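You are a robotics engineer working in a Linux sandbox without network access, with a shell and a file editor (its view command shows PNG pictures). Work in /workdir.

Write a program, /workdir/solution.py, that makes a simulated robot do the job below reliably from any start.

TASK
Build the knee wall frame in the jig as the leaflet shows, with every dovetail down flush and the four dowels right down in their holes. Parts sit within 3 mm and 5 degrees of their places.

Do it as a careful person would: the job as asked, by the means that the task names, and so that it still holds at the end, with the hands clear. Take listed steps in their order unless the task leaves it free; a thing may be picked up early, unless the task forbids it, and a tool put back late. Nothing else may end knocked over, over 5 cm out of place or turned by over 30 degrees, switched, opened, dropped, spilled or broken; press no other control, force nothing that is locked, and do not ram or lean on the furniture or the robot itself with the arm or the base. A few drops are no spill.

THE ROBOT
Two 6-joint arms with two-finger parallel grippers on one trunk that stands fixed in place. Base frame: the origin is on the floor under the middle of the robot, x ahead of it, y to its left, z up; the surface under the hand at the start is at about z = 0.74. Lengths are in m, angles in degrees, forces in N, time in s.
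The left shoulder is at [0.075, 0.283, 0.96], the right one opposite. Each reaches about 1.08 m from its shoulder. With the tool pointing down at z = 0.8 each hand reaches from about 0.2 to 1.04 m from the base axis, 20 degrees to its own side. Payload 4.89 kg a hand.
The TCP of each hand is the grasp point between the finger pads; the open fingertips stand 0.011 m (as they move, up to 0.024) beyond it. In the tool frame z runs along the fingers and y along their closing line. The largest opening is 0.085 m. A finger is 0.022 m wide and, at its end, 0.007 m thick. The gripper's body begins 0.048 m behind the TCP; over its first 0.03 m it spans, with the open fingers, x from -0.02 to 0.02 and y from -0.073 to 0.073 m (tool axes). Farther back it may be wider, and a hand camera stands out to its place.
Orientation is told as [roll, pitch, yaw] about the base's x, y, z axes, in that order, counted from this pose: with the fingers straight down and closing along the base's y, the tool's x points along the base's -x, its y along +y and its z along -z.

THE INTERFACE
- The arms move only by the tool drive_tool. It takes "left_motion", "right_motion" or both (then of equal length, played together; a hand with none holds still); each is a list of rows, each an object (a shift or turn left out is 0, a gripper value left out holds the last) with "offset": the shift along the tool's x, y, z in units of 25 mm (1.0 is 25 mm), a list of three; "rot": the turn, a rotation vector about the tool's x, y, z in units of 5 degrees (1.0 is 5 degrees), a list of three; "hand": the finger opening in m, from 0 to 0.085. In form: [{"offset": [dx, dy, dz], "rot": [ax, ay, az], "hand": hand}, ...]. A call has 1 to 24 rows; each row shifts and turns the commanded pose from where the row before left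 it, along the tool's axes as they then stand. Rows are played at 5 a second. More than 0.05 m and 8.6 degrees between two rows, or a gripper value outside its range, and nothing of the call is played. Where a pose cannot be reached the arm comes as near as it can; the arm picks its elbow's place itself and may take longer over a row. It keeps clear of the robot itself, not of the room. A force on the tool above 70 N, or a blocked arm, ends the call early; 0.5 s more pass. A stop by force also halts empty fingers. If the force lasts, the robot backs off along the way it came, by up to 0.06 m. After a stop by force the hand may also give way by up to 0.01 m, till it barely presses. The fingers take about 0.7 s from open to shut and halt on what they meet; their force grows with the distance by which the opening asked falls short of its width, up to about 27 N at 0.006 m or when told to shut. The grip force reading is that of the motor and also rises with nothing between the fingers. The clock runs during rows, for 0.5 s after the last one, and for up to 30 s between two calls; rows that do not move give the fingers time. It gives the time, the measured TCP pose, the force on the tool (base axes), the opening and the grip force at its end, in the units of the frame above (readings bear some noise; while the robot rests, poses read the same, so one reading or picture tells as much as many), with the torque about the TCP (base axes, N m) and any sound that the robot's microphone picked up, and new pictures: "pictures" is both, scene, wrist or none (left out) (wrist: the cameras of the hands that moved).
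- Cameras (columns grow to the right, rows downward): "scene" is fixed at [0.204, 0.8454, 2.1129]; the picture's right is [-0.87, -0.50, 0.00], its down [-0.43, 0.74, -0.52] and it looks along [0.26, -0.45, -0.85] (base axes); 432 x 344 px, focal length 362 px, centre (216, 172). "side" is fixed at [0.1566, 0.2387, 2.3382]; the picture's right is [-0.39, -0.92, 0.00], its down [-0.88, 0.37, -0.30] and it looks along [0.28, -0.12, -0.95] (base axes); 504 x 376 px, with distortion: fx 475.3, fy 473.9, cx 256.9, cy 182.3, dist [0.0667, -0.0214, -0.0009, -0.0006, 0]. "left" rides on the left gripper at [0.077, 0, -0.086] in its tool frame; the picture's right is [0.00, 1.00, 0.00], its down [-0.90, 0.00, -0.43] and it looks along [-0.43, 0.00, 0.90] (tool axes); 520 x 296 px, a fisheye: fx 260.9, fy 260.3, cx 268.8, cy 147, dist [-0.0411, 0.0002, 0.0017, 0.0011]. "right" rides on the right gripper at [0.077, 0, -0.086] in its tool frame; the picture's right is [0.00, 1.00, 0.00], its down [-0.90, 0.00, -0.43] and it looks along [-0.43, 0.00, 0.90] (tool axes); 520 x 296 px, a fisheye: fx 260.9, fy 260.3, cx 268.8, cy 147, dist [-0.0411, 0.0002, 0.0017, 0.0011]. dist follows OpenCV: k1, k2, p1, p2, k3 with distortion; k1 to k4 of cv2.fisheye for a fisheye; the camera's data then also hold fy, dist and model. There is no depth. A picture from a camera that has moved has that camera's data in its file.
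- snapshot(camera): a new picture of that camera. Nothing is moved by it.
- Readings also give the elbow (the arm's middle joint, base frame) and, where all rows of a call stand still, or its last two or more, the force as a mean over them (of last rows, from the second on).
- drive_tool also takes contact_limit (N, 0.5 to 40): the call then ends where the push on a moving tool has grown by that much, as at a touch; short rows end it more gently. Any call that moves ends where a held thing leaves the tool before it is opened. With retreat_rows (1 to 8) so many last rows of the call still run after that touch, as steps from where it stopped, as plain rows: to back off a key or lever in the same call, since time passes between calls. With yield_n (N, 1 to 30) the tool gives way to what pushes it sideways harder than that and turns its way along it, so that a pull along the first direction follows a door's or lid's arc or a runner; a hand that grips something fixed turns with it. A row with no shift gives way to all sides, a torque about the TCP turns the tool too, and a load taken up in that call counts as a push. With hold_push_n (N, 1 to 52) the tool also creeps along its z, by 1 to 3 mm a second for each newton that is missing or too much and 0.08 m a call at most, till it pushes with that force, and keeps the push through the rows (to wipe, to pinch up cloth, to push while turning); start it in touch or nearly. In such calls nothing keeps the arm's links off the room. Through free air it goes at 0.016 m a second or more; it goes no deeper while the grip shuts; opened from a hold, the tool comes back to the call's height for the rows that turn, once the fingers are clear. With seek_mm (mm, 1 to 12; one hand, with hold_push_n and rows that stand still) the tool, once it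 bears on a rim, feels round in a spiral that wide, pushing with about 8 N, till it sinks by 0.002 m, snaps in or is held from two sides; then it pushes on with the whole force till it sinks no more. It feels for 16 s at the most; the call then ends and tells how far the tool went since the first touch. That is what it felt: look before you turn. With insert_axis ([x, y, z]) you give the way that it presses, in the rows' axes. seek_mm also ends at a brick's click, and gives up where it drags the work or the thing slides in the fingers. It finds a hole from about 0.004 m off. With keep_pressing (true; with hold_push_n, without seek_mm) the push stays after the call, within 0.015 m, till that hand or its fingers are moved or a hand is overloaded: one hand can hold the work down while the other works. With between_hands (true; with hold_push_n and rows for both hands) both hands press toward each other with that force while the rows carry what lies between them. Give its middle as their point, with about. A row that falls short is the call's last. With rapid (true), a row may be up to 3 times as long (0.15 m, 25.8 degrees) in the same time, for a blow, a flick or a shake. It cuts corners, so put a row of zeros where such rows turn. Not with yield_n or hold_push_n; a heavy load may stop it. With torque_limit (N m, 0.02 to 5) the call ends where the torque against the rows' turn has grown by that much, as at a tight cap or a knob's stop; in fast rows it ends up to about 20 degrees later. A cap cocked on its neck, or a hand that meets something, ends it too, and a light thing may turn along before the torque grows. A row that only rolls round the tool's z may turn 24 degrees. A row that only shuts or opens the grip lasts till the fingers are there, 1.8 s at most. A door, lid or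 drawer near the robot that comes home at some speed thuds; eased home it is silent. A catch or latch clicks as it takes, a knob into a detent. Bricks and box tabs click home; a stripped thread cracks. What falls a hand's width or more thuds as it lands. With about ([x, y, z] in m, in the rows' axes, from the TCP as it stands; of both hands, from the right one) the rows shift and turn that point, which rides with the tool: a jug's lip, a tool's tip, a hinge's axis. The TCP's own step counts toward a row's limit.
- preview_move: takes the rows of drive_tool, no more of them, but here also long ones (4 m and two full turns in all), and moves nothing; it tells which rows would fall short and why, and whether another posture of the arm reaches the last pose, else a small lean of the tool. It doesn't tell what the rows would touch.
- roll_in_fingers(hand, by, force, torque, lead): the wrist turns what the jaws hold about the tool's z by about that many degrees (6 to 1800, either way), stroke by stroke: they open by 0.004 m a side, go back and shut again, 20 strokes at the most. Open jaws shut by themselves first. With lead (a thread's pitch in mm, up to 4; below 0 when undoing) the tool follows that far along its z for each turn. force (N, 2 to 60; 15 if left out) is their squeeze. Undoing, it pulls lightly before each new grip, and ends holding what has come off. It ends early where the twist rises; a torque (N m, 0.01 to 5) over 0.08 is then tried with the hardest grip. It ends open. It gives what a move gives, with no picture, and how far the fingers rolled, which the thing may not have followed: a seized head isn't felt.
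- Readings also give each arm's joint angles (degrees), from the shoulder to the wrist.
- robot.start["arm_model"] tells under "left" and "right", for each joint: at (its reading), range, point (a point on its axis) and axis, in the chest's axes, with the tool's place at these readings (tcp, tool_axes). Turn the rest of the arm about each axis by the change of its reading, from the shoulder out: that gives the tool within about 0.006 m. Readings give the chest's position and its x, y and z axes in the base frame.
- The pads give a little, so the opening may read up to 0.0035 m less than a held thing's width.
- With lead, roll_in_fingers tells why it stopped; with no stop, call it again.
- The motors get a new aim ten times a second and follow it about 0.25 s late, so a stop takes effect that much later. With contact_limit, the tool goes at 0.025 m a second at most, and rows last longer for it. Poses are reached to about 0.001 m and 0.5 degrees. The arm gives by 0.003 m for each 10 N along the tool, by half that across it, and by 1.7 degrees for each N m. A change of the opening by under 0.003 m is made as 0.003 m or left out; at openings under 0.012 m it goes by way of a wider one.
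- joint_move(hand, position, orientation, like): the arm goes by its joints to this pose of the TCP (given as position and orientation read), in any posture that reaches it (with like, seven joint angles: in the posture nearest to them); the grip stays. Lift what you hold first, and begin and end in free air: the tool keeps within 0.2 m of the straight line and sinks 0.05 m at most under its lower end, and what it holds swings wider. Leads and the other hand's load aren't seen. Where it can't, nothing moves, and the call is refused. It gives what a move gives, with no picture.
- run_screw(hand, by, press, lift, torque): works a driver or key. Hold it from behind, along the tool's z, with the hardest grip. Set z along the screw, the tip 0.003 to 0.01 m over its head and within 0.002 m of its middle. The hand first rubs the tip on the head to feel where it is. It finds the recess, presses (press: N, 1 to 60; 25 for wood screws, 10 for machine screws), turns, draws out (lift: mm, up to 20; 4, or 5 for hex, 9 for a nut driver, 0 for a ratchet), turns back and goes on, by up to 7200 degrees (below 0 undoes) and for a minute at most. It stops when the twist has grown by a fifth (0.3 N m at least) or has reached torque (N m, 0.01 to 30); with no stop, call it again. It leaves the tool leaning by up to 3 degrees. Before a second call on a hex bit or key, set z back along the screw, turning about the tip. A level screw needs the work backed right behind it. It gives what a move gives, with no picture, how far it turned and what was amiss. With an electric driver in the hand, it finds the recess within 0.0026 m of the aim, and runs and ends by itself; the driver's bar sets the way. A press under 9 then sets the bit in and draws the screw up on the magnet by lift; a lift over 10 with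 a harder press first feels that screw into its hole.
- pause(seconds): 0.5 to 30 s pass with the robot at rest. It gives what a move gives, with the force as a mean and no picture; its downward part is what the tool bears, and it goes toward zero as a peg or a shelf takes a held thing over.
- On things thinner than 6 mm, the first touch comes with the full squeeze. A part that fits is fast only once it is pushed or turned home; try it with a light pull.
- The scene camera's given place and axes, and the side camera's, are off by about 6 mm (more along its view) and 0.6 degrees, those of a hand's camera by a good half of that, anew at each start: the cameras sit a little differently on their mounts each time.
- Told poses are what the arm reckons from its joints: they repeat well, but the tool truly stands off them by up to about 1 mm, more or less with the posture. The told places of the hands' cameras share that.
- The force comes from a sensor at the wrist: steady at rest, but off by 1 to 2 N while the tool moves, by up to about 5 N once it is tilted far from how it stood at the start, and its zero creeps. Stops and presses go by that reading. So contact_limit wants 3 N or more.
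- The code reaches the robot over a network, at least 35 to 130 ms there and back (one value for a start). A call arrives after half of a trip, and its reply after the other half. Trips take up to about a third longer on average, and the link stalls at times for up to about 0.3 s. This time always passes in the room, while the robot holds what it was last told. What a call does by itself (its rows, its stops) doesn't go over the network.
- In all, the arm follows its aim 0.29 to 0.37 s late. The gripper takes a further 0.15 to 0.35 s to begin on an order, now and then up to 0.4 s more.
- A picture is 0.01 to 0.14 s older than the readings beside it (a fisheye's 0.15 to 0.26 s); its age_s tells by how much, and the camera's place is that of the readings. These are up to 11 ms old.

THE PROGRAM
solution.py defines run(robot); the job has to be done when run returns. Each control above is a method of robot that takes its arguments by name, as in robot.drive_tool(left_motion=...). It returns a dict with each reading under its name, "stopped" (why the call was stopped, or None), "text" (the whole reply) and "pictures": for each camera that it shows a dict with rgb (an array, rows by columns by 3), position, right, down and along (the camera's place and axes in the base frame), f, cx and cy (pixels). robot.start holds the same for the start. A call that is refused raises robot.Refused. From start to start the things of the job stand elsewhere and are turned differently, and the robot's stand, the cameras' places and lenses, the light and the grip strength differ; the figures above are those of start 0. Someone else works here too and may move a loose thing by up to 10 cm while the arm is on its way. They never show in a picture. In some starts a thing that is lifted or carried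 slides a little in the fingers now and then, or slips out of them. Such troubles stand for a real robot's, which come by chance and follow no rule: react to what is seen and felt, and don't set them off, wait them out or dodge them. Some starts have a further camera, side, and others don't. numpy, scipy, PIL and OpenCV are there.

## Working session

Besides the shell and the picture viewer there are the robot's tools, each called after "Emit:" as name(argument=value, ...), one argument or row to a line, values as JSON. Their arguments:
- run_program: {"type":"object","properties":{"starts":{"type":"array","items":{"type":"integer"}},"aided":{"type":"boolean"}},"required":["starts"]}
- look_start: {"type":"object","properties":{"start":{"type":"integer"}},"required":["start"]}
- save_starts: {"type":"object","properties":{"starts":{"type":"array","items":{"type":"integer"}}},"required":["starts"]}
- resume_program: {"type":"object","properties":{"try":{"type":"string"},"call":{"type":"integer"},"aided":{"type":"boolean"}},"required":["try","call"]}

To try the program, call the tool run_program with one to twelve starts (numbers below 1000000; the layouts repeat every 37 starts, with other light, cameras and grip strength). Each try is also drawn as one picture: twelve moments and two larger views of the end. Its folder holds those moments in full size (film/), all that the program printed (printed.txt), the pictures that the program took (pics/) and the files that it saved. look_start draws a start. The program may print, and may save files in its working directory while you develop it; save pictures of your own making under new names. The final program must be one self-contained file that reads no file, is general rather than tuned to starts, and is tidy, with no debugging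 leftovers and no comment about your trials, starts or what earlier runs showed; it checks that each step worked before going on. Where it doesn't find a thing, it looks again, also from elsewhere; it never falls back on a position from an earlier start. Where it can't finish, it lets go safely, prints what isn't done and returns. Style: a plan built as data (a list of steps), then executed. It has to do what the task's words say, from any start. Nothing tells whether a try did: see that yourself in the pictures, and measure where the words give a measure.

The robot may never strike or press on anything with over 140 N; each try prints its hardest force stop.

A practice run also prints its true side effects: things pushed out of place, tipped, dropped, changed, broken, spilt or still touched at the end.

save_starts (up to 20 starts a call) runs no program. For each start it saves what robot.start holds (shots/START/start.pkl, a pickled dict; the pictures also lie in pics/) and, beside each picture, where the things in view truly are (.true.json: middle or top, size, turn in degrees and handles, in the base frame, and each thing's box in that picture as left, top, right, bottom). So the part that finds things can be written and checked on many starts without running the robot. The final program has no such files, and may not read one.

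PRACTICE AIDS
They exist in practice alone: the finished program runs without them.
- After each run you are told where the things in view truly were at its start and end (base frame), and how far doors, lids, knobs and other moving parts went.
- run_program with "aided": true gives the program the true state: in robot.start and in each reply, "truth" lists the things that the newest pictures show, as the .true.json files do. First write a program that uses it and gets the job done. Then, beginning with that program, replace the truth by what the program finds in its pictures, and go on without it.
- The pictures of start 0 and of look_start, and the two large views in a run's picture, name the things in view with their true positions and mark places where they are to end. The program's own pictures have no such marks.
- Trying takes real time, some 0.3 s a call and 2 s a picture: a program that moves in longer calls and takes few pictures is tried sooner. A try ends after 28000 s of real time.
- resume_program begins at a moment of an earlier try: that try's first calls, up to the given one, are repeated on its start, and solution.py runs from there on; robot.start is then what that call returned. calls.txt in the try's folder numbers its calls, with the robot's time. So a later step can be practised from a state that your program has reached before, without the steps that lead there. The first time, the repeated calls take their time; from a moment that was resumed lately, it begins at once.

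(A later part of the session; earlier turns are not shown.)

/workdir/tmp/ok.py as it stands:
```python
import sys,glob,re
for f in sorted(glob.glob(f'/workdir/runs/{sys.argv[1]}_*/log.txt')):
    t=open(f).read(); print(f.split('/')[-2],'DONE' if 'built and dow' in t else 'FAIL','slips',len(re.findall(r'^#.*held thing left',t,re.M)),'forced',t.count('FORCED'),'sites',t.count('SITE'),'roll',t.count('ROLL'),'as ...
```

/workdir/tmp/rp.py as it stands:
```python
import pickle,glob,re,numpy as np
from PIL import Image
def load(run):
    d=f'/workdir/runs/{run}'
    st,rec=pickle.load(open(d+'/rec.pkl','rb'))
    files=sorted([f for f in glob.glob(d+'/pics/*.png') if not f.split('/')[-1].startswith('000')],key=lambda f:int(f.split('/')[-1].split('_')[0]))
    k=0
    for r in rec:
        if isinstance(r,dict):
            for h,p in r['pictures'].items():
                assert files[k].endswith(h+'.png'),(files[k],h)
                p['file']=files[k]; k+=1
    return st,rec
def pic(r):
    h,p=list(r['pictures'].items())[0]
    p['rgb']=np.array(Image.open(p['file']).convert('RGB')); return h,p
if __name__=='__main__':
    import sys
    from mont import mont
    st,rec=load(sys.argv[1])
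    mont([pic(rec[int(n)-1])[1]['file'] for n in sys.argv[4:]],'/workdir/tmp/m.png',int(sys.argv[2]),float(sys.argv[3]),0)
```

Emit:
run_program(
  starts=[135,136,137,138,139,140,141,142],
  aided=true,
)

```text
start 135: the program ran to its end; ended at 1830 s after 818 calls; force stops 0; side effects: none; picture: runs/023_start135/film.png
truly, at the start (base frame, m): wall plate middle [0.525, 0.467, 0.772], turned 177.0 degrees; wall plate middle [0.642, -0.163, 0.772], turned 6.0 degrees; end stud middle [0.443, 0.62, 0.772], turned -1.0 degrees; end stud middle [0.48, -0.247, 0.772], turned 0.0 degrees; jamb stud middle [0.462, 0.557, 0.772], turned 1.0 degrees; jamb stud middle [0.517, -0.308, 0.772], turned 1.0 degrees; hatch rail middle [0.408, 0.723, 0.772], turned 2.0 degrees; hatch rail middle [0.688, -0.432, 0.772], turned -148.0 degrees; dovetailed nogging middle [0.734, 0.684, 0.771], turned 3.0 degrees; dovetailed nogging middle [0.83, -0.287, 0.771], turned 46.0 degrees; jack stud middle [0.766, 0.592, 0.771], turned -86.0 degrees; jack stud middle [0.36, -0.402, 0.771], turned -122.0 degrees; locating dowel middle [0.795, 0.087, 0.777], turned -90.0 degrees; locating dowel middle [0.795, 0.042, 0.777], turned -90.0 degrees; locating dowel middle [0.795, -0.003, 0.777], turned -90.0 degrees; locating dowel middle [0.795, -0.048, 0.777], turned -90.0 degrees
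truly, at the end (base frame, m): wall plate middle [0.344, 0.15, 0.784], turned -90.0 degrees; wall plate middle [0.706, 0.149, 0.784], turned 90.0 degrees; end stud middle [0.526, 0.371, 0.784], turned 0.0 degrees; end stud middle [0.525, -0.071, 0.784], turned 180.0 degrees; jamb stud middle [0.525, 0.251, 0.784], turned 0.0 degrees; jamb stud middle [0.525, 0.049, 0.784], turned 180.0 degrees; hatch rail middle [0.613, 0.15, 0.784], turned 90.0 degrees; hatch rail middle [0.437, 0.15, 0.784], turned -90.0 degrees; dovetailed nogging middle [0.525, 0.311, 0.783], turned 90.0 degrees; dovetailed nogging middle [0.525, -0.011, 0.783], turned -90.0 degrees; jack stud middle [0.66, 0.15, 0.783], turned 180.0 degrees; jack stud middle [0.39, 0.15, 0.783], turned 180.0 degrees; locating dowel middle [0.714, 0.31, 0.807], turned -89.0 degrees; locating dowel middle [0.714, -0.011, 0.807], turned -90.0 degrees; locating dowel middle [0.336, 0.311, 0.807], turned 79.0 degrees; locating dowel middle [0.336, -0.011, 0.807], turned -90.0 degrees
Setback: the nogging cannot be got ready.
The frame is built and dowelled.

start 136: the program ran to its end; ended at 1810 s after 839 calls; force stops 0; side effects: none; picture: runs/023_start136/film.png
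truly, at the start (base frame, m): wall plate middle [0.574, 0.302, 0.772], turned -178.0 degrees; wall plate middle [0.648, -0.298, 0.772], turned -177.0 degrees; end stud middle [0.596, 0.469, 0.772], turned 4.0 degrees; end stud middle [0.526, -0.407, 0.772], turned 0.0 degrees; jamb stud middle [0.545, 0.376, 0.772], turned -177.0 degrees; jamb stud middle [0.522, -0.481, 0.772], turned 2.0 degrees; hatch rail middle [0.45, 0.543, 0.772], turned 0.0 degrees; hatch rail middle [0.643, -0.587, 0.772], turned 31.0 degrees; dovetailed nogging middle [0.449, 0.616, 0.771], turned 26.0 degrees; dovetailed nogging middle [0.793, -0.423, 0.771], turned -70.0 degrees; jack stud middle [0.691, 0.573, 0.771], turned 73.0 degrees; jack stud middle [0.388, -0.588, 0.771], turned -47.0 degrees; locating dowel middle [0.845, -0.063, 0.777], turned -90.0 degrees; locating dowel middle [0.845, -0.108, 0.777], turned -90.0 degrees; locating dowel middle [0.845, -0.153, 0.777], turned -90.0 degrees; locating dowel middle [0.845, -0.198, 0.777], turned -90.0 degrees
truly, at the end (base frame, m): wall plate middle [0.394, 0.001, 0.784], turned -90.0 degrees; wall plate middle [0.756, 0.0, 0.784], turned 90.0 degrees; end stud middle [0.575, 0.221, 0.784], turned 0.0 degrees; end stud middle [0.575, -0.221, 0.784], turned 180.0 degrees; jamb stud middle [0.575, -0.101, 0.784], turned 180.0 degrees; jamb stud middle [0.575, 0.101, 0.784], turned 0.0 degrees; hatch rail middle [0.487, 0.0, 0.784], turned -90.0 degrees; hatch rail middle [0.663, 0.0, 0.784], turned 90.0 degrees; dovetailed nogging middle [0.575, 0.161, 0.783], turned 90.0 degrees; dovetailed nogging middle [0.575, -0.161, 0.783], turned -90.0 degrees; jack stud middle [0.71, 0.0, 0.783], turned 0.0 degrees; jack stud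 middle [0.44, 0.0, 0.783], turned 0.0 degrees; locating dowel middle [0.764, 0.161, 0.807], turned -89.0 degrees; locating dowel middle [0.386, 0.162, 0.807], turned -102.0 degrees; locating dowel middle [0.764, -0.161, 0.807], turned -90.0 degrees; locating dowel middle [0.386, -0.16, 0.807], turned -89.0 degrees
Setback: the fingers met something on the way to the nogging.
Setback: the dowel did not go into its hole.
The frame is built and dowelled.

start 137: the program ran to its end; ended at 1672 s after 771 calls; force stops 0; side effects: none; picture: runs/023_start137/film.png
truly, at the start (base frame, m): wall plate middle [0.621, 0.369, 0.772], turned -178.0 degrees; wall plate middle [0.671, -0.255, 0.772], turned 0.0 degrees; end stud middle [0.549, 0.53, 0.772], turned 0.0 degrees; end stud middle [0.497, -0.362, 0.772], turned -7.0 degrees; jamb stud middle [0.502, 0.453, 0.772], turned -4.0 degrees; jamb stud middle [0.529, -0.452, 0.772], turned 1.0 degrees; hatch rail middle [0.443, 0.629, 0.772], turned 0.0 degrees; hatch rail middle [0.759, -0.545, 0.772], turned 177.0 degrees; dovetailed nogging middle [0.694, 0.645, 0.771], turned -133.0 degrees; dovetailed nogging middle [0.899, -0.383, 0.771], turned -98.0 degrees; jack stud middle [0.795, 0.502, 0.771], turned 74.0 degrees; jack stud middle [0.465, -0.557, 0.771], turned -37.0 degrees; locating dowel middle [0.845, -0.013, 0.777], turned -90.0 degrees; locating dowel middle [0.845, -0.058, 0.777], turned -90.0 degrees; locating dowel middle [0.845, -0.103, 0.777], turned -90.0 degrees; locating dowel middle [0.845, -0.148, 0.777], turned -90.0 degrees
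truly, at the end (base frame, m): wall plate middle [0.394, 0.05, 0.784], turned -90.0 degrees; wall plate middle [0.756, 0.05, 0.784], turned 90.0 degrees; end stud middle [0.575, 0.271, 0.784], turned 0.0 degrees; end stud middle [0.576, -0.171, 0.784], turned -180.0 degrees; jamb stud middle [0.575, 0.151, 0.784], turned 0.0 degrees; jamb stud middle [0.575, -0.051, 0.784], turned -180.0 degrees; hatch rail middle [0.487, 0.05, 0.784], turned -90.0 degrees; hatch rail middle [0.663, 0.051, 0.784], turned 90.0 degrees; dovetailed nogging middle [0.575, 0.211, 0.783], turned 90.0 degrees; dovetailed nogging middle [0.575, -0.111, 0.783], turned 90.0 degrees; jack stud middle [0.71, 0.051, 0.783], turned -180.0 degrees; jack stud middle [0.441, 0.05, 0.783], turned 0.0 degrees; locating dowel middle [0.386, 0.21, 0.807], turned -11.0 degrees; locating dowel middle [0.764, 0.212, 0.807], turned -71.0 degrees; locating dowel middle [0.764, -0.11, 0.807], turned -90.0 degrees; locating dowel middle [0.386, -0.111, 0.807], turned -90.0 degrees
Setback: the jack stud is not in the fingers.
The frame is built and dowelled.

start 138: the program ran to its end; ended at 1632 s after 750 calls; force stops 0; side effects: none; picture: runs/023_start138/film.png
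truly, at the start (base frame, m): wall plate middle [0.667, 0.467, 0.772], turned -178.0 degrees; wall plate middle [0.63, -0.179, 0.772], turned 1.0 degrees; end stud middle [0.593, 0.626, 0.772], turned 2.0 degrees; end stud middle [0.575, -0.247, 0.772], turned -1.0 degrees; jamb stud middle [0.565, 0.548, 0.772], turned 4.0 degrees; jamb stud middle [0.576, -0.326, 0.772], turned -2.0 degrees; hatch rail middle [0.482, 0.739, 0.772], turned 146.0 degrees; hatch rail middle [0.713, -0.444, 0.772], turned -163.0 degrees; dovetailed nogging middle [0.646, 0.742, 0.771], turned -133.0 degrees; dovetailed nogging middle [0.864, -0.294, 0.771], turned 34.0 degrees; jack stud middle [0.908, 0.69, 0.771], turned -113.0 degrees; jack stud middle [0.492, -0.476, 0.771], turned -155.0 degrees; locating dowel middle [0.895, 0.087, 0.777], turned -90.0 degrees; locating dowel middle [0.895, 0.042, 0.777], turned -90.0 degrees; locating dowel middle [0.895, -0.003, 0.777], turned -90.0 degrees; locating dowel middle [0.895, -0.048, 0.777], turned -90.0 degrees
truly, at the end (base frame, m): wall plate middle [0.806, 0.151, 0.784], turned 90.0 degrees; wall plate middle [0.444, 0.15, 0.784], turned -90.0 degrees; end stud middle [0.626, 0.371, 0.784], turned 0.0 degrees; end stud middle [0.625, -0.071, 0.784], turned -180.0 degrees; jamb stud middle [0.625, 0.251, 0.784], turned 0.0 degrees; jamb stud middle [0.625, 0.049, 0.784], turned -180.0 degrees; hatch rail middle [0.714, 0.15, 0.784], turned 90.0 degrees; hatch rail middle [0.538, 0.149, 0.784], turned -90.0 degrees; dovetailed nogging middle [0.626, 0.311, 0.783], turned 90.0 degrees; dovetailed nogging middle [0.625, -0.01, 0.783], turned -90.0 degrees; jack stud middle [0.76, 0.15, 0.783], turned -180.0 degrees; jack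 stud middle [0.491, 0.15, 0.783], turned 180.0 degrees; locating dowel middle [0.815, 0.312, 0.807], turned -87.0 degrees; locating dowel middle [0.436, 0.311, 0.807], turned -52.0 degrees; locating dowel middle [0.815, -0.01, 0.807], turned -90.0 degrees; locating dowel middle [0.436, -0.011, 0.807], turned -90.0 degrees
The frame is built and dowelled.

start 139: the program ran to its end; ended at 2621 s after 1180 calls; force stops 0; side effects: none; picture: runs/023_start139/film.png
truly, at the start (base frame, m): wall plate middle [0.621, 0.301, 0.772], turned 177.0 degrees; wall plate middle [0.581, -0.308, 0.772], turned 3.0 degrees; end stud middle [0.52, 0.477, 0.772], turned 0.0 degrees; end stud middle [0.601, -0.398, 0.772], turned 0.0 degrees; jamb stud middle [0.539, 0.401, 0.772], turned 4.0 degrees; jamb stud middle [0.533, -0.468, 0.772], turned -4.0 degrees; hatch rail middle [0.516, 0.594, 0.772], turned -21.0 degrees; hatch rail middle [0.574, -0.57, 0.772], turned 4.0 degrees; dovetailed nogging middle [0.696, 0.57, 0.771], turned -80.0 degrees; dovetailed nogging middle [0.953, -0.241, 0.771], turned -24.0 degrees; jack stud middle [0.821, 0.373, 0.771], turned 170.0 degrees; jack stud middle [0.381, -0.577, 0.771], turned 111.0 degrees; locating dowel middle [0.845, -0.063, 0.777], turned -90.0 degrees; locating dowel middle [0.845, -0.108, 0.777], turned -90.0 degrees; locating dowel middle [0.845, -0.153, 0.777], turned -90.0 degrees; locating dowel middle [0.845, -0.198, 0.777], turned -90.0 degrees
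truly, at the end (base frame, m): wall plate middle [0.756, 0.0, 0.784], turned 90.0 degrees; wall plate middle [0.394, 0.0, 0.784], turned -90.0 degrees; end stud middle [0.574, 0.221, 0.784], turned 0.0 degrees; end stud middle [0.574, -0.221, 0.784], turned 180.0 degrees; jamb stud middle [0.575, 0.101, 0.784], turned 0.0 degrees; jamb stud middle [0.574, -0.101, 0.784], turned 180.0 degrees; hatch rail middle [0.487, 0.0, 0.784], turned -90.0 degrees; hatch rail middle [0.663, 0.0, 0.784], turned 90.0 degrees; dovetailed nogging middle [0.575, 0.161, 0.783], turned 90.0 degrees; dovetailed nogging middle [0.574, -0.161, 0.783], turned 90.0 degrees; jack stud middle [0.709, 0.0, 0.783], turned 180.0 degrees; jack stud middle [0.441, 0.0, 0.783], turned 180.0 degrees; locating dowel middle [0.764, 0.161, 0.807], turned -90.0 degrees; locating dowel middle [0.763, -0.161, 0.807], turned -71.0 degrees; locating dowel middle [0.386, -0.161, 0.807], turned -110.0 degrees; locating dowel middle [0.386, 0.162, 0.807], turned 4.0 degrees
Setback: the end stud cannot be got ready.
Setback: the jack stud cannot be got ready.
Setback: the dowel did not go into its hole.
Setback: the dowel is not in the fingers.
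The frame is built and dowelled.

start 140: the program ran to its end; ended at 2608 s after 1186 calls; force stops 0; side effects: none; picture: runs/023_start140/film.png
truly, at the start (base frame, m): wall plate middle [0.606, 0.412, 0.772], turned 3.0 degrees; wall plate middle [0.886, -0.204, 0.772], turned 9.0 degrees; end stud middle [0.65, 0.57, 0.772], turned -175.0 degrees; end stud middle [0.563, -0.303, 0.772], turned -3.0 degrees; jamb stud middle [0.569, 0.48, 0.772], turned 0.0 degrees; jamb stud middle [0.58, -0.37, 0.772], turned 0.0 degrees; hatch rail middle [0.53, 0.667, 0.772], turned 1.0 degrees; hatch rail middle [0.82, -0.374, 0.772], turned 91.0 degrees; dovetailed nogging middle [0.718, 0.699, 0.771], turned -94.0 degrees; dovetailed nogging middle [0.989, -0.363, 0.771], turned 70.0 degrees; jack stud middle [0.805, 0.489, 0.771], turned 0.0 degrees; jack stud middle [0.507, -0.47, 0.771], turned -170.0 degrees; locating dowel middle [0.895, 0.037, 0.777], turned -90.0 degrees; locating dowel middle [0.895, -0.008, 0.777], turned -90.0 degrees; locating dowel middle [0.895, -0.053, 0.777], turned -90.0 degrees; locating dowel middle [0.895, -0.098, 0.777], turned -90.0 degrees
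truly, at the end (base frame, m): wall plate middle [0.806, 0.1, 0.784], turned 90.0 degrees; wall plate middle [0.444, 0.1, 0.784], turned -90.0 degrees; end stud middle [0.626, 0.321, 0.784], turned 0.0 degrees; end stud middle [0.626, -0.121, 0.784], turned 180.0 degrees; jamb stud middle [0.625, 0.201, 0.784], turned 0.0 degrees; jamb stud middle [0.625, -0.001, 0.784], turned -180.0 degrees; hatch rail middle [0.537, 0.1, 0.784], turned -90.0 degrees; hatch rail middle [0.713, 0.1, 0.784], turned 90.0 degrees; dovetailed nogging middle [0.626, 0.261, 0.783], turned -90.0 degrees; dovetailed nogging middle [0.626, -0.061, 0.783], turned 90.0 degrees; jack stud middle [0.759, 0.1, 0.783], turned 0.0 degrees; jack stud middle [0.491, 0.1, 0.783], turned -180.0 degrees; locating dowel middle [0.425, 0.412, 0.746], turned -75.0 degrees; locating dowel middle [0.815, -0.061, 0.807], turned -90.0 degrees; locating dowel middle [0.436, -0.061, 0.807], turned -111.0 degrees; locating dowel middle [0.814, 0.262, 0.807], turned -79.0 degrees
Setback: the left arm was stopped: stopped in row 5 (left hand): the held thing left the tool; the commanded p
Setback: the end stud is not in the fingers.
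Setback: the right arm was stopped: stopped in row 4 (right hand): the held thing left the tool; the commanded
Setback: the right arm was stopped: stopped in row 5 (right hand): the held thing left the tool; the commanded
Setback: the left arm was stopped: stopped in row 5 (left hand): the held thing left the tool; the commanded p
Setback: the left arm was stopped: stopped in row 14 (left hand): the held thing left the tool; the commanded 
Setback: the dowel is not seen in its place.
Setback: the dowel is not in the fingers.
Setback: the dowel did not go into its hole.
GAVE UP dowel at (-0.189, +0.161) in the jig

start 141: the program ran to its end; ended at 1131 s after 516 calls; force stops 0; side effects: none; picture: runs/023_start141/film.png
truly, at the start (base frame, m): wall plate middle [0.634, 0.365, 0.772], turned 174.0 degrees; wall plate middle [0.683, -0.269, 0.772], turned -1.0 degrees; end stud middle [0.574, 0.561, 0.772], turned 0.0 degrees; end stud middle [0.534, -0.351, 0.772], turned 174.0 degrees; jamb stud middle [0.588, 0.472, 0.772], turned -2.0 degrees; jamb stud middle [0.58, -0.42, 0.772], turned 0.0 degrees; hatch rail middle [0.502, 0.658, 0.772], turned 10.0 degrees; hatch rail middle [0.863, -0.523, 0.772], turned 170.0 degrees; dovetailed nogging middle [0.675, 0.655, 0.771], turned -150.0 degrees; dovetailed nogging middle [0.94, -0.378, 0.771], turned 50.0 degrees; jack stud middle [0.886, 0.553, 0.771], turned -50.0 degrees; jack stud middle [0.615, -0.534, 0.771], turned -155.0 degrees; locating dowel middle [0.895, -0.013, 0.777], turned -90.0 degrees; locating dowel middle [0.895, -0.058, 0.777], turned -90.0 degrees; locating dowel middle [0.895, -0.103, 0.777], turned -90.0 degrees; locating dowel middle [0.895, -0.148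, 0.777], turned -90.0 degrees
truly, at the end (base frame, m): wall plate middle [0.444, 0.05, 0.784], turned -90.0 degrees; wall plate middle [0.806, 0.05, 0.784], turned 90.0 degrees; end stud middle [0.625, 0.271, 0.784], turned 0.0 degrees; end stud middle [0.625, -0.171, 0.784], turned 180.0 degrees; jamb stud middle [0.625, 0.151, 0.784], turned 0.0 degrees; jamb stud middle [0.625, -0.051, 0.784], turned 180.0 degrees; hatch rail middle [0.537, 0.05, 0.784], turned -90.0 degrees; hatch rail middle [0.713, 0.05, 0.784], turned 90.0 degrees; dovetailed nogging middle [0.625, 0.212, 0.783], turned 90.0 degrees; dovetailed nogging middle [0.625, -0.111, 0.783], turned -90.0 degrees; jack stud middle [0.759, 0.05, 0.783], turned 0.0 degrees; jack stud middle [0.49, 0.05, 0.783], turned -180.0 degrees; locating dowel middle [0.863, 0.061, 0.746], turned -3.0 degrees; locating dowel middle [0.814, 0.211, 0.807], turned -90.0 degrees; locating dowel middle [0.814, -0.111, 0.807], turned -108.0 degrees; locating dowel middle [0.435, -0.111, 0.807], turned -121.0 degrees
Setback: there is no way to take the dowel from where it lies.
GAVE UP dowel at (-0.189, +0.161) in the jig

start 142: the program ran to its end; ended at 1741 s after 822 calls; force stops 0; side effects: none; picture: runs/023_start142/film.png
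truly, at the start (base frame, m): wall plate middle [0.661, 0.399, 0.772], turned 177.0 degrees; wall plate middle [0.641, -0.201, 0.772], turned 2.0 degrees; end stud middle [0.615, 0.612, 0.772], turned 2.0 degrees; end stud middle [0.682, -0.523, 0.772], turned 172.0 degrees; jamb stud middle [0.639, 0.501, 0.772], turned 3.0 degrees; jamb stud middle [0.578, -0.291, 0.772], turned 1.0 degrees; hatch rail middle [0.487, 0.713, 0.772], turned 2.0 degrees; hatch rail middle [0.702, -0.383, 0.772], turned 23.0 degrees; dovetailed nogging middle [0.695, 0.706, 0.771], turned 33.0 degrees; dovetailed nogging middle [0.988, -0.315, 0.771], turned -3.0 degrees; jack stud middle [0.904, 0.605, 0.771], turned -42.0 degrees; jack stud middle [0.446, -0.482, 0.771], turned -81.0 degrees; locating dowel middle [0.895, -0.008, 0.777], turned -90.0 degrees; locating dowel middle [0.895, -0.053, 0.777], turned -90.0 degrees; locating dowel middle [0.895, -0.098, 0.777], turned -90.0 degrees; leaflet middle [1.026, 0.315, 0.873], turned -93.0 degrees
truly, at the end (base frame, m): wall plate middle [0.806, 0.1, 0.784], turned 90.0 degrees; wall plate middle [0.444, 0.1, 0.784], turned -90.0 degrees; end stud middle [0.625, 0.321, 0.784], turned 0.0 degrees; end stud middle [0.626, -0.121, 0.784], turned 180.0 degrees; jamb stud middle [0.625, 0.201, 0.784], turned 0.0 degrees; jamb stud middle [0.625, -0.001, 0.784], turned 180.0 degrees; hatch rail middle [0.537, 0.1, 0.784], turned -90.0 degrees; hatch rail middle [0.713, 0.099, 0.784], turned 90.0 degrees; dovetailed nogging middle [0.625, 0.261, 0.783], turned 90.0 degrees; dovetailed nogging middle [0.626, -0.061, 0.783], turned 90.0 degrees; jack stud middle [0.759, 0.1, 0.783], turned 0.0 degrees; jack stud middle [0.491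, 0.101, 0.783], turned 0.0 degrees; locating dowel middle [0.436, 0.262, 0.807], turned -130.0 degrees; locating dowel middle [0.814, 0.261, 0.807], turned -70.0 degrees; locating dowel middle [0.814, -0.061, 0.807], turned -93.0 degrees; locating dowel middle [0.436, -0.06, 0.807], turned -91.0 degrees
Setback: the right arm was stopped: stopped in row 6 (right hand): the held thing left the tool; the commanded
Setback: the fingers met something on the way to the hatch rail.
Setback: the dowel did not go into its hole.
Setback: the left arm was stopped: stopped in row 5 (left hand): the held thing left the tool; the commanded p
The frame is built and dowelled.
```

```bash
cd /workdir; python3 tmp/ok.py 023; for s in 136 139 140 142; do echo "--- $s"; grep -h -B9 '^!! Setback: the dowel \(did not\|is not\)' runs/023_start$s/log.txt | grep -v '^#[0-9]* pic [a-z]* $' | cut -c1-205 | sed 's/stopped in row.*/STOP/; s/ T\[[^]]*\]//' ; done
```

```text
023_start135 DONE slips 0 forced 4 sites 18 roll 4 aside 5 slide 1 ['cpu 153']
023_start136 DONE slips 0 forced 7 sites 17 roll 5 aside 3 slide 0 ['cpu 134']
023_start137 DONE slips 0 forced 7 sites 15 roll 3 aside 4 slide 0 ['cpu 109']
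023_start138 DONE slips 0 forced 8 sites 14 roll 2 aside 3 slide 1 ['cpu 112']
023_start139 DONE slips 0 forced 11 sites 29 roll 9 aside 8 slide 0 ['cpu 212']
023_start140 FAIL slips 7 forced 10 sites 29 roll 5 aside 9 slide 1 ['cpu 222']
023_start141 FAIL slips 0 forced 5 sites 7 roll 1 aside 0 slide 0 ['cpu 85']
023_start142 DONE slips 2 forced 5 sites 16 roll 3 aside 4 slide 0 ['cpu 116']
--- 136
#774 l t1683 n6 [832.3 -89.0 922.5] [0.5 -10.1 -0.4] F[-0.6 0.4 0.0] g11.6  
#775 l t1686 n14 [821.3 291.4 922.4] [-0.1 -9.9 0.1] F[-0.6 0.2 0.1] g11.6  
#776 l t1690 n16 [382.7 288.8 922.3] [-0.1 -9.9 0.1] F[-0.4 0.3 0.1] g11.6  
#777 pic left [('locat', [0.373, 0.289, 0.906], -102.0, 0)]
   held Dowel moved [-10.9 1.1 19.3 -0.0 1.0 0.0] sup [0.96 0.99] [374.2 289.9 938.4][-0.1 1.2 0.1] tool [5.6 1.1 -17.3][180.0 -11.1 -180.0]
   fit  Hole moved [-0.51 0.43 -0.00 0.00 0.00 -0.00] sup [0.99 0.99] [384.9 161.3 815.0][-0.0 0.0 0.1] 
#778 l t1694 n8 [393.5 161.5 873.1] [0.0 -11.3 -0.1] F[-0.9 0.6 -0.2] g11.6  
#779 l t1697 n19 [394.2 160.8 840.5] [0.0 -11.3 0.0] F[-0.4 -0.4 1.1] g11.6 {'contact_limit': 9} STOP
#780 l t1698 n8 [394.2 160.8 840.5] [0.0 -11.3 0.0] F[0.0 -0.3 0.4] g11.6 {'contact_limit': 9} STOP
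!! Setback: the dowel did not go into its hole.
--
#782 l t1701 n5 [393.8 161.6 870.5] [0.0 -11.3 -0.1] F[-0.5 0.1 0.0] g11.6  
#783 l t1702 n3 [394.5 161.1 904.2] [0.0 -11.3 -0.1] F[-0.4 0.1 -0.2] g11.6  
#784 l t1704 n6 [391.8 289.9 903.5] [0.0 -11.3 0.4] F[-0.9 0.3 0.1] g11.6  
#785 pic left [('locat', [0.383, 0.29, 0.887], -102.0, 1)]
   held Dowel moved [0.0 1.0 -0.0 -0.3 -0.1 0.0] sup [0.99 0.99] [383.1 290.7 919.5][-0.3 -0.3 0.4] tool [5.6 1.0 -17.3][179.7 -11.0 180.0]
   fit  Hole moved [0.14 1.13 -0.00 0.00 0.00 0.00] sup [0.99 0.99] [385.0 162.4 815.0][-0.0 0.0 0.1] 
#786 l t1707 n8 [394.1 162.6 873.4] [-0.4 -11.0 0.1] F[-0.3 0.8 0.3] g11.6  
#787 l t1711 n19 [394.6 161.8 840.3] [-0.2 -10.9 0.1] F[-0.6 -0.2 1.5] g11.6 {'contact_limit': 9} STOP
#788 l t1712 n8 [394.4 161.7 840.3] [0.1 -11.2 0.1] F[0.2 -0.4 1.2] g11.6 {'contact_limit': 9} STOP
!! Setback: the dowel did not go into its hole.
--
#791 l t1716 n3 [394.8 161.8 903.7] [0.2 -11.2 0.1] F[-0.7 0.6 0.0] g11.6  
#792 l t1718 n6 [393.5 289.8 902.8] [-0.1 -11.0 0.0] F[-0.9 0.3 -0.1] g11.6  
#793 pic left [('locat', [0.384, 0.29, 0.886], -102.0, 1)]
   held Dowel moved [-0.0 1.0 0.1 -0.1 0.2 -0.0] sup [0.97 0.99] [384.7 290.9 918.9][-0.3 0.2 -0.0] tool [5.6 1.0 -17.4][179.9 -11.2 -180.0]
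   fit  Hole moved [0.03 0.15 -0.00 0.00 0.00 0.00] sup [0.99 0.99] [385.0 162.6 815.0][-0.0 0.0 0.1] 
#794 l t1721 n8 [394.0 162.2 873.8] [-0.1 -11.0 0.0] F[-0.8 0.8 0.0] g11.6  
#795 l t1722 n2 [394.0 162.3 872.8] [-0.1 -11.0 0.0] F[-0.9 0.6 0.2] g11.6  
#796 l t1726 n19 [394.2 162.1 840.5] [0.1 -11.4 0.0] F[0.5 -0.6 1.0] g11.6 {'contact_limit': 9} STOP
#797 l t1727 n8 [394.2 162.1 840.5] [0.1 -11.4 0.0] F[0.2 -0.4 1.1] g11.6 {'contact_limit': 9} STOP
!! Setback: the dowel did not go into its hole.
--- 139
#992 r t2209 n5 [845.8 -117.6 920.9] [-0.3 -0.2 19.8] F[-0.9 -0.9 0.5] g12.0  
#993 r t2211 n4 [824.0 -160.5 920.7] [0.1 -0.2 0.2] F[-1.0 -0.5 0.7] g12.0  
#994 pic right [('locat', [0.816, -0.161, 0.907], -111.0, 0)]
   held Dowel moved [-2.9 0.6 16.8 -0.0 3.4 0.0] sup [0.94 0.99] [822.0 -159.9 936.5][0.1 3.4 0.2] tool [2.1 0.6 -15.9][180.0 -3.6 180.0]
   fit  Hole moved [0.30 -0.02 -0.00 0.00 0.00 -0.00] sup [0.99 0.99] [764.5 -160.6 815.0][0.0 -0.0 -0.0] 
#995 r t2214 n5 [767.5 -160.3 874.0] [-0.1 -3.4 -0.1] F[-0.9 -1.0 0.9] g12.0  
#996 r t2215 n2 [767.5 -160.6 873.0] [0.1 -3.8 -0.1] F[-0.6 -1.3 0.6] g12.0  
#997 r t2218 n19 [768.5 -160.8 840.1] [0.0 -3.7 -0.1] F[2.2 0.2 0.5] g12.0 {'contact_limit': 9} STOP
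#998 r t2220 n8 [768.6 -160.8 840.0] [-0.1 -3.6 -0.1] F[0.4 -0.7 2.6] g12.0 {'contact_limit': 9} STOP
!! Setback: the dowel did not go into its hole.
--
#1001 r t2224 n3 [767.8 -160.4 905.1] [-0.1 -3.7 -0.1] F[-0.6 -1.2 0.1] g12.0  
#1002 r t2226 n4 [828.5 -160.4 903.5] [-0.1 -3.7 -0.1] F[-0.7 -0.6 1.1] g12.0  
#1003 pic right [('locat', [0.822, -0.161, 0.89], -111.0, 3)]
   held Dowel moved [0.1 0.6 -0.1 -0.1 -0.3 -0.0] sup [0.94 0.99] [825.4 -159.8 919.2][-0.2 -0.4 -0.1] tool [2.0 0.6 -15.8][179.9 -3.3 180.0]
   fit  Hole moved [-0.51 0.33 -0.00 0.00 0.00 0.00] sup [0.99 0.99] [764.0 -160.3 815.0][0.0 -0.0 -0.0] 
#1004 r t2228 n5 [767.3 -161.2 873.6] [0.2 -3.2 0.2] F[-0.3 -0.9 0.4] g12.0  
#1005 r t2229 n2 [767.0 -160.2 873.5] [-0.2 -3.3 0.3] F[-0.6 -1.2 0.4] g12.0  
#1006 r t2233 n19 [768.4 -160.3 840.2] [-0.1 -3.6 -0.2] F[2.7 -0.8 0.6] g12.0 {'contact_limit': 9} STOP
#1007 r t2234 n8 [768.3 -160.3 840.2] [0.0 -3.7 -0.3] F[2.9 -1.4 1.1] g12.0 {'contact_limit': 9} STOP
!! Setback: the dowel did not go into its hole.
--
#1009 r t2237 n5 [767.0 -160.1 870.1] [0.3 -3.1 -0.3] F[-0.2 -0.9 0.2] g12.0  
#1010 r t2238 n3 [767.8 -160.1 904.9] [0.0 -3.7 -0.3] F[-0.5 -0.5 0.4] g12.0  
#1011 r t2240 n4 [828.2 -160.6 903.7] [0.3 -3.1 0.2] F[-1.6 -1.1 1.1] g12.0  
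#1012 pic right [('locat', [0.821, -0.161, 0.89], -111.0, 3)]
   held Dowel moved [0.0 0.9 0.0 -0.2 -0.0 -0.0] sup [0.91 0.99] [825.3 -159.7 919.5][0.1 0.1 0.2] tool [1.9 0.9 -15.8][179.8 -3.2 180.0]
   fit  Hole moved [-0.08 0.26 -0.00 0.00 0.00 -0.00] sup [0.99 0.99] [763.9 -160.0 815.0][0.0 -0.0 -0.0] 
#1013 r t2243 n5 [766.6 -160.0 873.5] [-0.3 -3.0 -0.2] F[-0.4 -0.8 0.6] g12.0  
#1014 r t2246 n19 [768.6 -160.4 840.3] [0.1 -3.5 -0.1] F[0.4 -0.9 2.5] g12.0 {'contact_limit': 9} STOP
#1015 r t2248 n8 [768.3 -160.5 840.4] [0.1 -3.6 -0.1] F[2.0 -0.1 1.9] g12.0 {'contact_limit': 9} STOP
!! Setback: the dowel did not go into its hole.
--
   ASIDE
   route dowel/lying right cost 104 open 0.055 grip [20.0 0.0 14.8][180.0 0.0 0.0] grasp [831.5 10.9 766.8][0.0 -0.0 27.3] seat [800.0 -323.5 752.0][0.0 0.0 15.0]
#1107 l t2449 n17 [349.1 619.4 1100.2] [0.1 0.3 -0.1] F[-0.1 -0.9 0.4] g85.3  
#1108 r t2454 n22 [831.3 10.7 906.7] [0.2 0.0 27.3] F[-0.2 -1.2 0.5] g54.7  
#1109 pic right [('locat', [0.82, -0.005, 0.746], -18.0, 90)]
   fit  dowel moved [0.31 -0.60 0.00 -0.00 0.00 -0.16] sup [0.99 0.99] [820.1 -4.3 752.0][-0.0 0.0 -107.8] 
#1110 r t2457 n6 [831.0 10.3 811.3] [-0.3 0.1 27.3] F[-1.0 -0.8 0.7] g54.7  
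#1111 r t2460 n10 [830.7 11.2 767.7] [0.2 0.0 27.3] F[-0.9 -0.7 1.1] g54.7 {'contact_limit': 8} 
#1112 r t2462 n2 [836.0 10.5 769.7] [-0.2 -0.9 28.4] F[14.0 -0.7 1.0] g22.4  
!! Setback: the dowel is not in the fingers.
--- 140
   held Dowel moved [-0.1 0.7 1.4 0.1 0.3 -0.0] sup [0.67 0.99] [813.8 262.2 922.1][-0.1 0.3 20.0] tool [-14.5 0.7 11.7][-179.9 -35.4 180.0]
   fit  Hole moved [-0.48 1.01 -0.00 -0.00 0.00 0.00] sup [0.99 0.99] [813.7 261.9 815.0][0.0 -0.0 19.9] 
#1022 r t2235 n3 [796.6 255.1 890.8] [0.2 -35.5 19.9] F[0.6 0.6 -1.0] g11.5  
#1023 r t2240 n19 [796.3 255.4 841.9] [0.0 -35.5 20.0] F[-0.2 -0.9 4.8] g11.5 {'contact_limit': 9} 
#1024 r t2241 n2 [796.3 255.4 841.9] [0.0 -35.6 20.0] F[0.2 0.0 -1.3] g27.5  
#1025 r t2244 n9 [720.9 227.8 952.3] [0.1 -35.1 19.9] F[0.8 0.3 -1.6] g27.5  
#1026 r t2246 n7 [613.4 262.1 929.4] [0.0 0.0 0.0] F[0.5 -0.1 -0.4] g85.1  
#1027 pic right [('dovet', [0.626, 0.261, 0.783], -90.0, 0)]
   fit  dowel moved [0.00 0.00 0.00 0.00 0.00 0.00] sup [0.50 0.50] [813.7 261.9 838.0][0.0 -0.0 19.9] 
!! Setback: the dowel is not seen in its place.
--
   ASIDE
   route dowel/lying right cost 122 open 0.078 grip [5.0 0.0 15.6][-180.0 -30.0 -180.0] grasp [921.2 73.1 768.0][0.0 -30.0 61.4] seat [800.0 -226.0 752.0][0.0 0.0 121.4]
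#1060 l t2322 n22 [349.2 619.6 1099.0] [-0.1 0.1 -0.2] F[1.5 1.4 -0.8] g84.8  
#1061 r t2328 n23 [888.9 10.6 888.6] [0.2 -29.9 61.3] F[0.4 -0.9 -0.9] g78.5  
   fit  dowel moved [0.94 0.45 0.00 0.00 -0.00 0.36] sup [0.72 0.99] [921.9 76.8 752.0][-0.0 -0.0 121.8] 
#1063 r t2330 n6 [910.0 53.8 806.6] [-0.2 -29.8 61.5] F[0.9 -1.1 -0.9] g78.5  
#1064 r t2333 n10 [920.3 73.5 767.9] [-0.2 -29.8 62.0] F[0.6 -1.1 -0.3] g78.5 {'contact_limit': 8} 
#1065 r t2335 n2 [921.5 74.3 777.4] [-0.5 -30.6 62.2] F[0.7 0.8 12.4] g0.0  
!! Setback: the dowel is not in the fingers.
--
#1153 l t2543 n4 [870.8 -168.3 918.9] [0.4 -54.9 -80.6] F[0.7 -0.3 -1.1] g12.1  
#1154 l t2548 n21 [871.4 411.4 918.9] [-0.6 -55.2 -79.6] F[1.1 -0.9 -1.1] g12.1  
#1155 l t2552 n16 [433.7 410.2 919.1] [0.2 -54.9 -80.1] F[1.6 -0.6 -1.0] g12.1  
#1156 pic left [('locat', [0.438, 0.39, 0.888], 133.0, 1)]
   held Dowel moved [-0.1 1.5 0.5 0.5 0.2 -0.0] sup [0.55 0.61] [439.0 389.6 920.4][0.6 0.3 -79.9] tool [-13.3 1.5 16.6][-179.5 -55.2 180.0]
   fit  Hole moved [-3.47 0.08 -0.00 -0.00 0.00 -0.00] sup [0.83 0.83] [436.0 264.9 815.0][0.0 0.0 -80.1] 
#1157 l t2555 n8 [431.9 285.8 887.3] [0.2 -54.9 -80.1] F[1.6 -0.2 -1.2] g11.5  
#1158 l t2557 n19 [432.4 285.8 878.5] [0.3 -55.0 -80.1] F[1.0 -0.6 -0.2] g11.5 {'contact_limit': 9} STOP
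#1159 l t2558 n16 [431.9 285.9 878.2] [0.5 -55.5 -80.3] F[1.5 -0.7 -0.7] g11.5 {'contact_limit': 9} STOP
!! Setback: the dowel did not go into its hole.
--
#1161 l t2561 n5 [431.6 285.8 908.0] [-0.1 -55.1 -80.2] F[1.2 -0.7 -1.5] g11.5  
#1162 l t2562 n2 [431.7 285.7 918.8] [-0.1 -55.1 -79.7] F[0.9 -0.7 -1.3] g11.5  
#1163 l t2564 n6 [432.9 412.1 918.2] [0.2 -55.2 -80.2] F[1.4 -1.0 -0.8] g11.5  
#1164 pic left [('locat', [0.436, 0.392, 0.888], 133.0, 0)]
   held Dowel moved [-0.1 1.1 0.5 -0.0 0.1 0.0] sup [0.65 0.88] [437.6 391.3 920.1][0.1 0.1 -80.0] tool [-13.6 1.1 16.3][180.0 -55.3 -180.0]
   fit  Hole moved [-0.61 -0.22 -0.00 0.00 0.00 0.00] sup [0.83 0.91] [435.7 265.5 815.0][0.0 0.0 -80.1] 
#1165 l t2568 n8 [431.7 286.4 887.8] [0.2 -55.2 -80.2] F[1.5 0.0 -0.8] g11.5  
#1166 l t2569 n19 [432.2 286.7 878.2] [0.3 -55.5 -80.4] F[1.8 0.0 -0.5] g11.5 {'contact_limit': 9} STOP
#1167 l t2570 n16 [432.1 286.8 878.0] [0.3 -55.5 -80.3] F[1.6 -0.1 -0.5] g11.5 {'contact_limit': 9} STOP
!! Setback: the dowel did not go into its hole.
--
#1169 l t2573 n5 [431.8 286.1 907.7] [0.2 -55.5 -80.3] F[1.3 -0.4 -1.5] g11.5  
#1170 l t2574 n2 [432.3 286.8 918.5] [0.2 -55.5 -80.3] F[1.1 -0.5 -1.1] g11.5  
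#1171 l t2576 n6 [431.5 411.8 918.3] [-0.2 -55.1 -79.8] F[0.9 -0.8 -1.1] g11.5  
#1172 pic left [('locat', [0.435, 0.392, 0.888], 133.0, 1)]
   held Dowel moved [-0.1 1.3 -0.3 -0.0 0.1 0.0] sup [0.67 0.83] [436.5 391.2 919.8][-0.1 0.3 -79.9] tool [-13.4 1.3 16.4][180.0 -55.4 -180.0]
   fit  Hole moved [-0.99 -0.00 -0.00 0.00 0.00 -0.00] sup [0.83 0.91] [435.5 266.4 815.0][0.0 0.0 -80.1] 
#1173 l t2580 n8 [432.3 286.8 887.2] [-0.1 -55.1 -79.8] F[1.3 0.0 -0.9] g11.5  
#1174 l t2582 n19 [432.5 286.9 878.0] [-0.1 -55.3 -79.9] F[1.2 -0.6 -0.1] g11.5 {'contact_limit': 9} STOP
#1175 l t2583 n16 [432.4 286.4 877.3] [-0.2 -55.3 -79.8] F[1.4 -0.5 -1.1] g11.5 {'contact_limit': 9} STOP
!! Setback: the dowel did not go into its hole.
--- 142
#631 r t1369 n5 [892.1 -56.7 843.7] [0.0 -10.2 19.8] F[0.9 -1.0 -0.7] g11.6  
#632 r t1371 n6 [893.3 -56.4 924.0] [0.2 -9.6 19.7] F[0.1 -0.3 -0.6] g11.6  
#633 r t1372 n4 [872.2 -61.1 923.1] [0.1 -10.5 0.4] F[1.2 -0.2 -0.8] g11.6  
#634 pic right [('locat', [0.895, -0.008, 0.777], -90.0, 0), ('locat', [0.862, -0.061, 0.907], -110.0, 1)]
   held Dowel moved [-12.6 0.2 20.4 0.2 0.4 -0.0] sup [0.92 0.99] [862.3 -60.8 939.6][0.3 0.1 -0.1] tool [6.7 0.2 -18.1][-179.8 -10.6 180.0]
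   fit  Hole moved [0.13 0.10 -0.00 -0.00 0.00 0.00] sup [0.99 0.99] [814.3 -61.0 815.0][0.0 -0.0 -0.0] 
#635 r t1375 n5 [824.8 -61.5 872.6] [0.1 -10.5 -0.1] F[0.9 -0.7 0.0] g11.6  
#636 r t1379 n19 [824.4 -61.2 840.8] [-0.2 -10.8 0.0] F[0.7 -0.7 1.5] g11.6 {'contact_limit': 9} STOP
#637 r t1380 n9 [824.4 -61.2 840.8] [-0.2 -10.8 0.0] F[0.3 -0.6 1.7] g11.6 {'contact_limit': 9} STOP
!! Setback: the dowel did not go into its hole.
--
#640 r t1384 n3 [824.2 -61.5 903.8] [-0.2 -10.9 0.0] F[0.8 -0.8 -1.2] g11.6  
#641 r t1386 n4 [884.8 -60.7 903.1] [0.1 -10.5 0.4] F[0.8 -0.5 -1.0] g11.6  
#642 pic right [('locat', [0.895, -0.008, 0.777], -90.0, 0), ('locat', [0.874, -0.061, 0.887], -110.0, 1)]
   held Dowel moved [-0.1 0.2 0.4 0.3 0.2 0.0] sup [0.97 0.99] [874.7 -60.5 920.2][0.4 0.3 0.4] tool [6.7 0.2 -18.5][-179.7 -10.8 180.0]
   fit  Hole moved [-0.00 0.25 -0.00 -0.00 0.00 -0.00] sup [0.99 0.99] [814.3 -60.7 815.0][0.0 -0.0 -0.0] 
#643 r t1388 n5 [824.8 -60.1 872.2] [0.1 -10.4 -0.1] F[0.5 -0.4 -0.8] g11.6  
#644 r t1389 n2 [823.9 -60.8 872.3] [-0.2 -10.8 -0.1] F[0.8 -0.3 -0.5] g11.6  
#645 r t1393 n19 [824.7 -61.3 840.9] [0.1 -11.1 -0.1] F[0.2 -0.7 1.1] g11.6 {'contact_limit': 9} STOP
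#646 r t1394 n9 [824.7 -61.4 840.9] [0.2 -11.1 -0.1] F[0.8 -0.2 -0.2] g11.6 {'contact_limit': 9} STOP
!! Setback: the dowel did not go into its hole.
--
#648 r t1397 n5 [824.9 -61.3 870.2] [0.2 -11.1 -0.1] F[0.8 -0.9 -0.7] g11.6  
#649 r t1398 n3 [825.0 -61.4 903.3] [0.2 -11.1 -0.1] F[0.8 -0.6 -1.1] g11.6  
#650 r t1400 n4 [884.7 -60.6 903.2] [-0.2 -10.8 0.0] F[0.2 -0.6 -1.0] g11.6  
#651 pic right [('locat', [0.895, -0.008, 0.777], -90.0, 0), ('locat', [0.874, -0.061, 0.887], -111.0, 1)]
   held Dowel moved [-0.1 0.4 0.2 0.2 0.5 0.0] sup [0.91 0.99] [874.4 -60.0 920.5][0.0 0.4 -0.0] tool [6.8 0.4 -18.7][-179.8 -11.3 180.0]
   fit  Hole moved [0.03 -0.08 -0.00 -0.00 0.00 0.00] sup [0.99 0.99] [814.4 -60.8 815.0][0.0 -0.0 -0.0] 
#652 r t1403 n5 [825.1 -60.8 871.8] [0.1 -11.1 -0.1] F[2.0 -0.4 -0.4] g11.6  
#653 r t1406 n19 [824.5 -61.3 841.0] [0.2 -11.1 -0.1] F[0.9 -0.6 0.9] g11.6 {'contact_limit': 9} STOP
#654 r t1407 n9 [824.5 -61.4 841.0] [0.2 -11.1 -0.1] F[0.8 -0.2 1.4] g11.6 {'contact_limit': 9} STOP
!! Setback: the dowel did not go into its hole.
```

```bash
cd /workdir; grep -A200 'FORCED' runs/023_start141/log.txt | tail -60 | grep -v '^#' | cut -c1-260; cd tmp; python3 rp.py 023_start141 3 1 $(grep -A16 SITE ../runs/023_start141/log.txt | tail -17 | grep -o '^#[0-9]* pic' | tr -dc '0-9\n' | head -6); for s in 135 139; do echo; grep '==\|!!\|found\|ROLL\|ASIDE\|SLIDE\|FORCED' ../runs/023_start$s/log.txt | grep -B13 -A4 'got ready' | cut -c1-170; done
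```

```text
   found dowel/lying[862.5 59.9 752.0][0.0 -0.0 87.3][0.95 1.00] unknown [] missing []
   truth {('locating d', (0.863, 0.061, 0.746), -3.0, 90)}
   route dowel left cost 43 open 0.028 grip [-3.2 0.0 5.2][180.0 -20.0 180.0] grasp [890.1 -58.5 813.8][-0.0 -20.0 0.0] seat [813.7 210.9 840.0][0.0 -0.0 0.0]
   fit  dowel moved [-0.46 0.87 0.00 -0.00 0.00 0.00] sup [0.98 0.98] [894.4 -57.7 810.0][-0.0 -0.0 -0.0] 
   held Dowel moved [0.1 0.3 0.7 0.0 -0.2 -0.0] sup [0.67 0.99] [873.9 211.2 921.5][0.2 0.2 0.2] tool [-3.2 0.3 4.7][-180.0 -20.0 -180.0]
   fit  Hole moved [-0.23 0.21 -0.00 -0.00 0.00 -0.00] sup [0.99 0.99] [813.5 211.1 815.0][0.0 -0.0 0.0] 
   fit  dowel moved [0.04 -0.04 -0.45 -0.00 -0.00 -0.00] sup [0.97 0.98] [813.5 211.0 840.6][0.0 -0.0 0.0] 
== dowel at (-0.189, +0.161) in the jig
!! Setback: there is no way to take the dowel from where it lies.
== dowel at (-0.189, +0.161) in the jig
   fit  dowel moved [-0.01 -0.57 -0.04 -0.00 0.00 -0.00] sup [0.03 0.23] [435.7 210.1 841.9][0.0 -0.0 0.0] 
   SITE [862.5 59.9 752.0]
   found dowel/lying[862.7 60.3 752.0][0.0 -0.0 87.2][0.95 1.00] unknown [] missing []
   truth {('locating d', (0.863, 0.061, 0.746), -3.0, 90)}
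!! Setback: there is no way to take the dowel from where it lies.
!! GAVE UP
!! Not done: dowel at (-0.189, +0.161) in the jig.
cpu 85

   FORCED DROP
!! Setback: the left arm was stopped: forced.
== nogging at (+0.000, +0.161) in the jig
   found noggi/side[726.5 619.4 778.0][-0.0 -0.0 -101.7][0.94 0.91]; jack /side[793.0 594.0 786.3][30.9 0.4 -106.6][0.99 0.95] unknown [499.7 284.9 852.4] missing []
   SLIDE
   found jack /side[811.9 635.2 778.0][0.0 -0.0 -100.7][0.99 0.96] unknown [] missing []
   ASIDE
   found jack /side[625.3 644.9 778.0][0.0 0.0 179.8][0.99 0.96] unknown [566.4 407.1 802.3] missing []
   ROLL
   found jack [625.3 696.5 803.0][-0.0 -0.0 -0.7][1.00 1.00] unknown [] missing []
   ASIDE
   found noggi/side[699.1 620.4 778.0][0.0 -0.0 -0.2][0.95 0.95] unknown [] missing []
   ROLL
!! Setback: the nogging cannot be got ready.
== nogging at (+0.000, +0.161) in the jig
   found noggi/side[697.6 605.8 778.0][0.0 0.0 0.4][0.94 0.93] unknown [528.4 296.9 856.4] missing []
   ASIDE
   found noggi/side[700.5 621.0 778.0][0.0 0.0 0.0][0.92 0.94] unknown [] missing []

   FORCED DROP
!! Setback: the left arm was stopped: forced.
== end stud at (+0.000, +0.221) in the jig
   found end s/down[571.9 309.8 803.0][0.0 -0.0 -177.6][0.98 0.95] unknown [] missing []
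   ASIDE
   found end s/down[550.1 149.4 815.0][0.0 -0.0 -119.7][0.98 0.94] unknown [] missing []
   ASIDE
   found end s/down[550.4 149.7 815.0][0.0 -0.0 -120.2][0.99 0.96] unknown [] missing []
   ASIDE
   found end s/down[551.6 151.0 815.0][-0.0 0.0 60.3][0.98 0.96] unknown [] missing []
   ROLL
   found end s/side[583.7 130.6 790.0][0.0 -0.0 59.6][0.96 0.95] unknown [] missing []
   ASIDE
!! Setback: the end stud cannot be got ready.
== end stud at (+0.000, +0.221) in the jig
   found end s/side[575.8 124.2 790.0][0.0 0.0 104.8][0.98 0.95] unknown [] missing []
   ROLL
   found end s/side[583.6 126.9 790.0][0.0 0.0 104.5][0.99 0.94] unknown [] missing []
--
   FORCED DROP
!! Setback: the left arm was stopped: forced.
== jack stud at (+0.135, +0.000) in the jig
   found jack /down[844.0 216.4 813.1][-0.3 -41.0 -2.3][0.95 0.97] unknown [515.6 4.8 813.6] missing []
   ASIDE
   found jack /down[800.0 348.3 803.0][0.0 0.0 -164.5][0.99 0.98] unknown [] missing []
   ROLL
   found jack /side[788.0 387.9 778.0][0.0 0.0 -164.7][0.98 0.95] unknown [] missing []
   ROLL
   found jack /side[786.8 399.0 778.0][0.0 0.0 -164.4][0.98 0.95] unknown [] missing []
   ROLL
   found jack /side[784.6 412.7 778.0][0.0 0.0 -164.9][0.98 0.95] unknown [] missing []
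   ROLL
!! Setback: the jack stud cannot be got ready.
== jack stud at (+0.135, +0.000) in the jig
   found jack /side[780.0 427.1 778.0][0.0 0.0 -165.1][0.98 0.94] unknown [] missing []
   ROLL
   found jack [766.7 475.9 803.0][0.0 -0.0 15.4][1.00 1.00] unknown [] missing []
```

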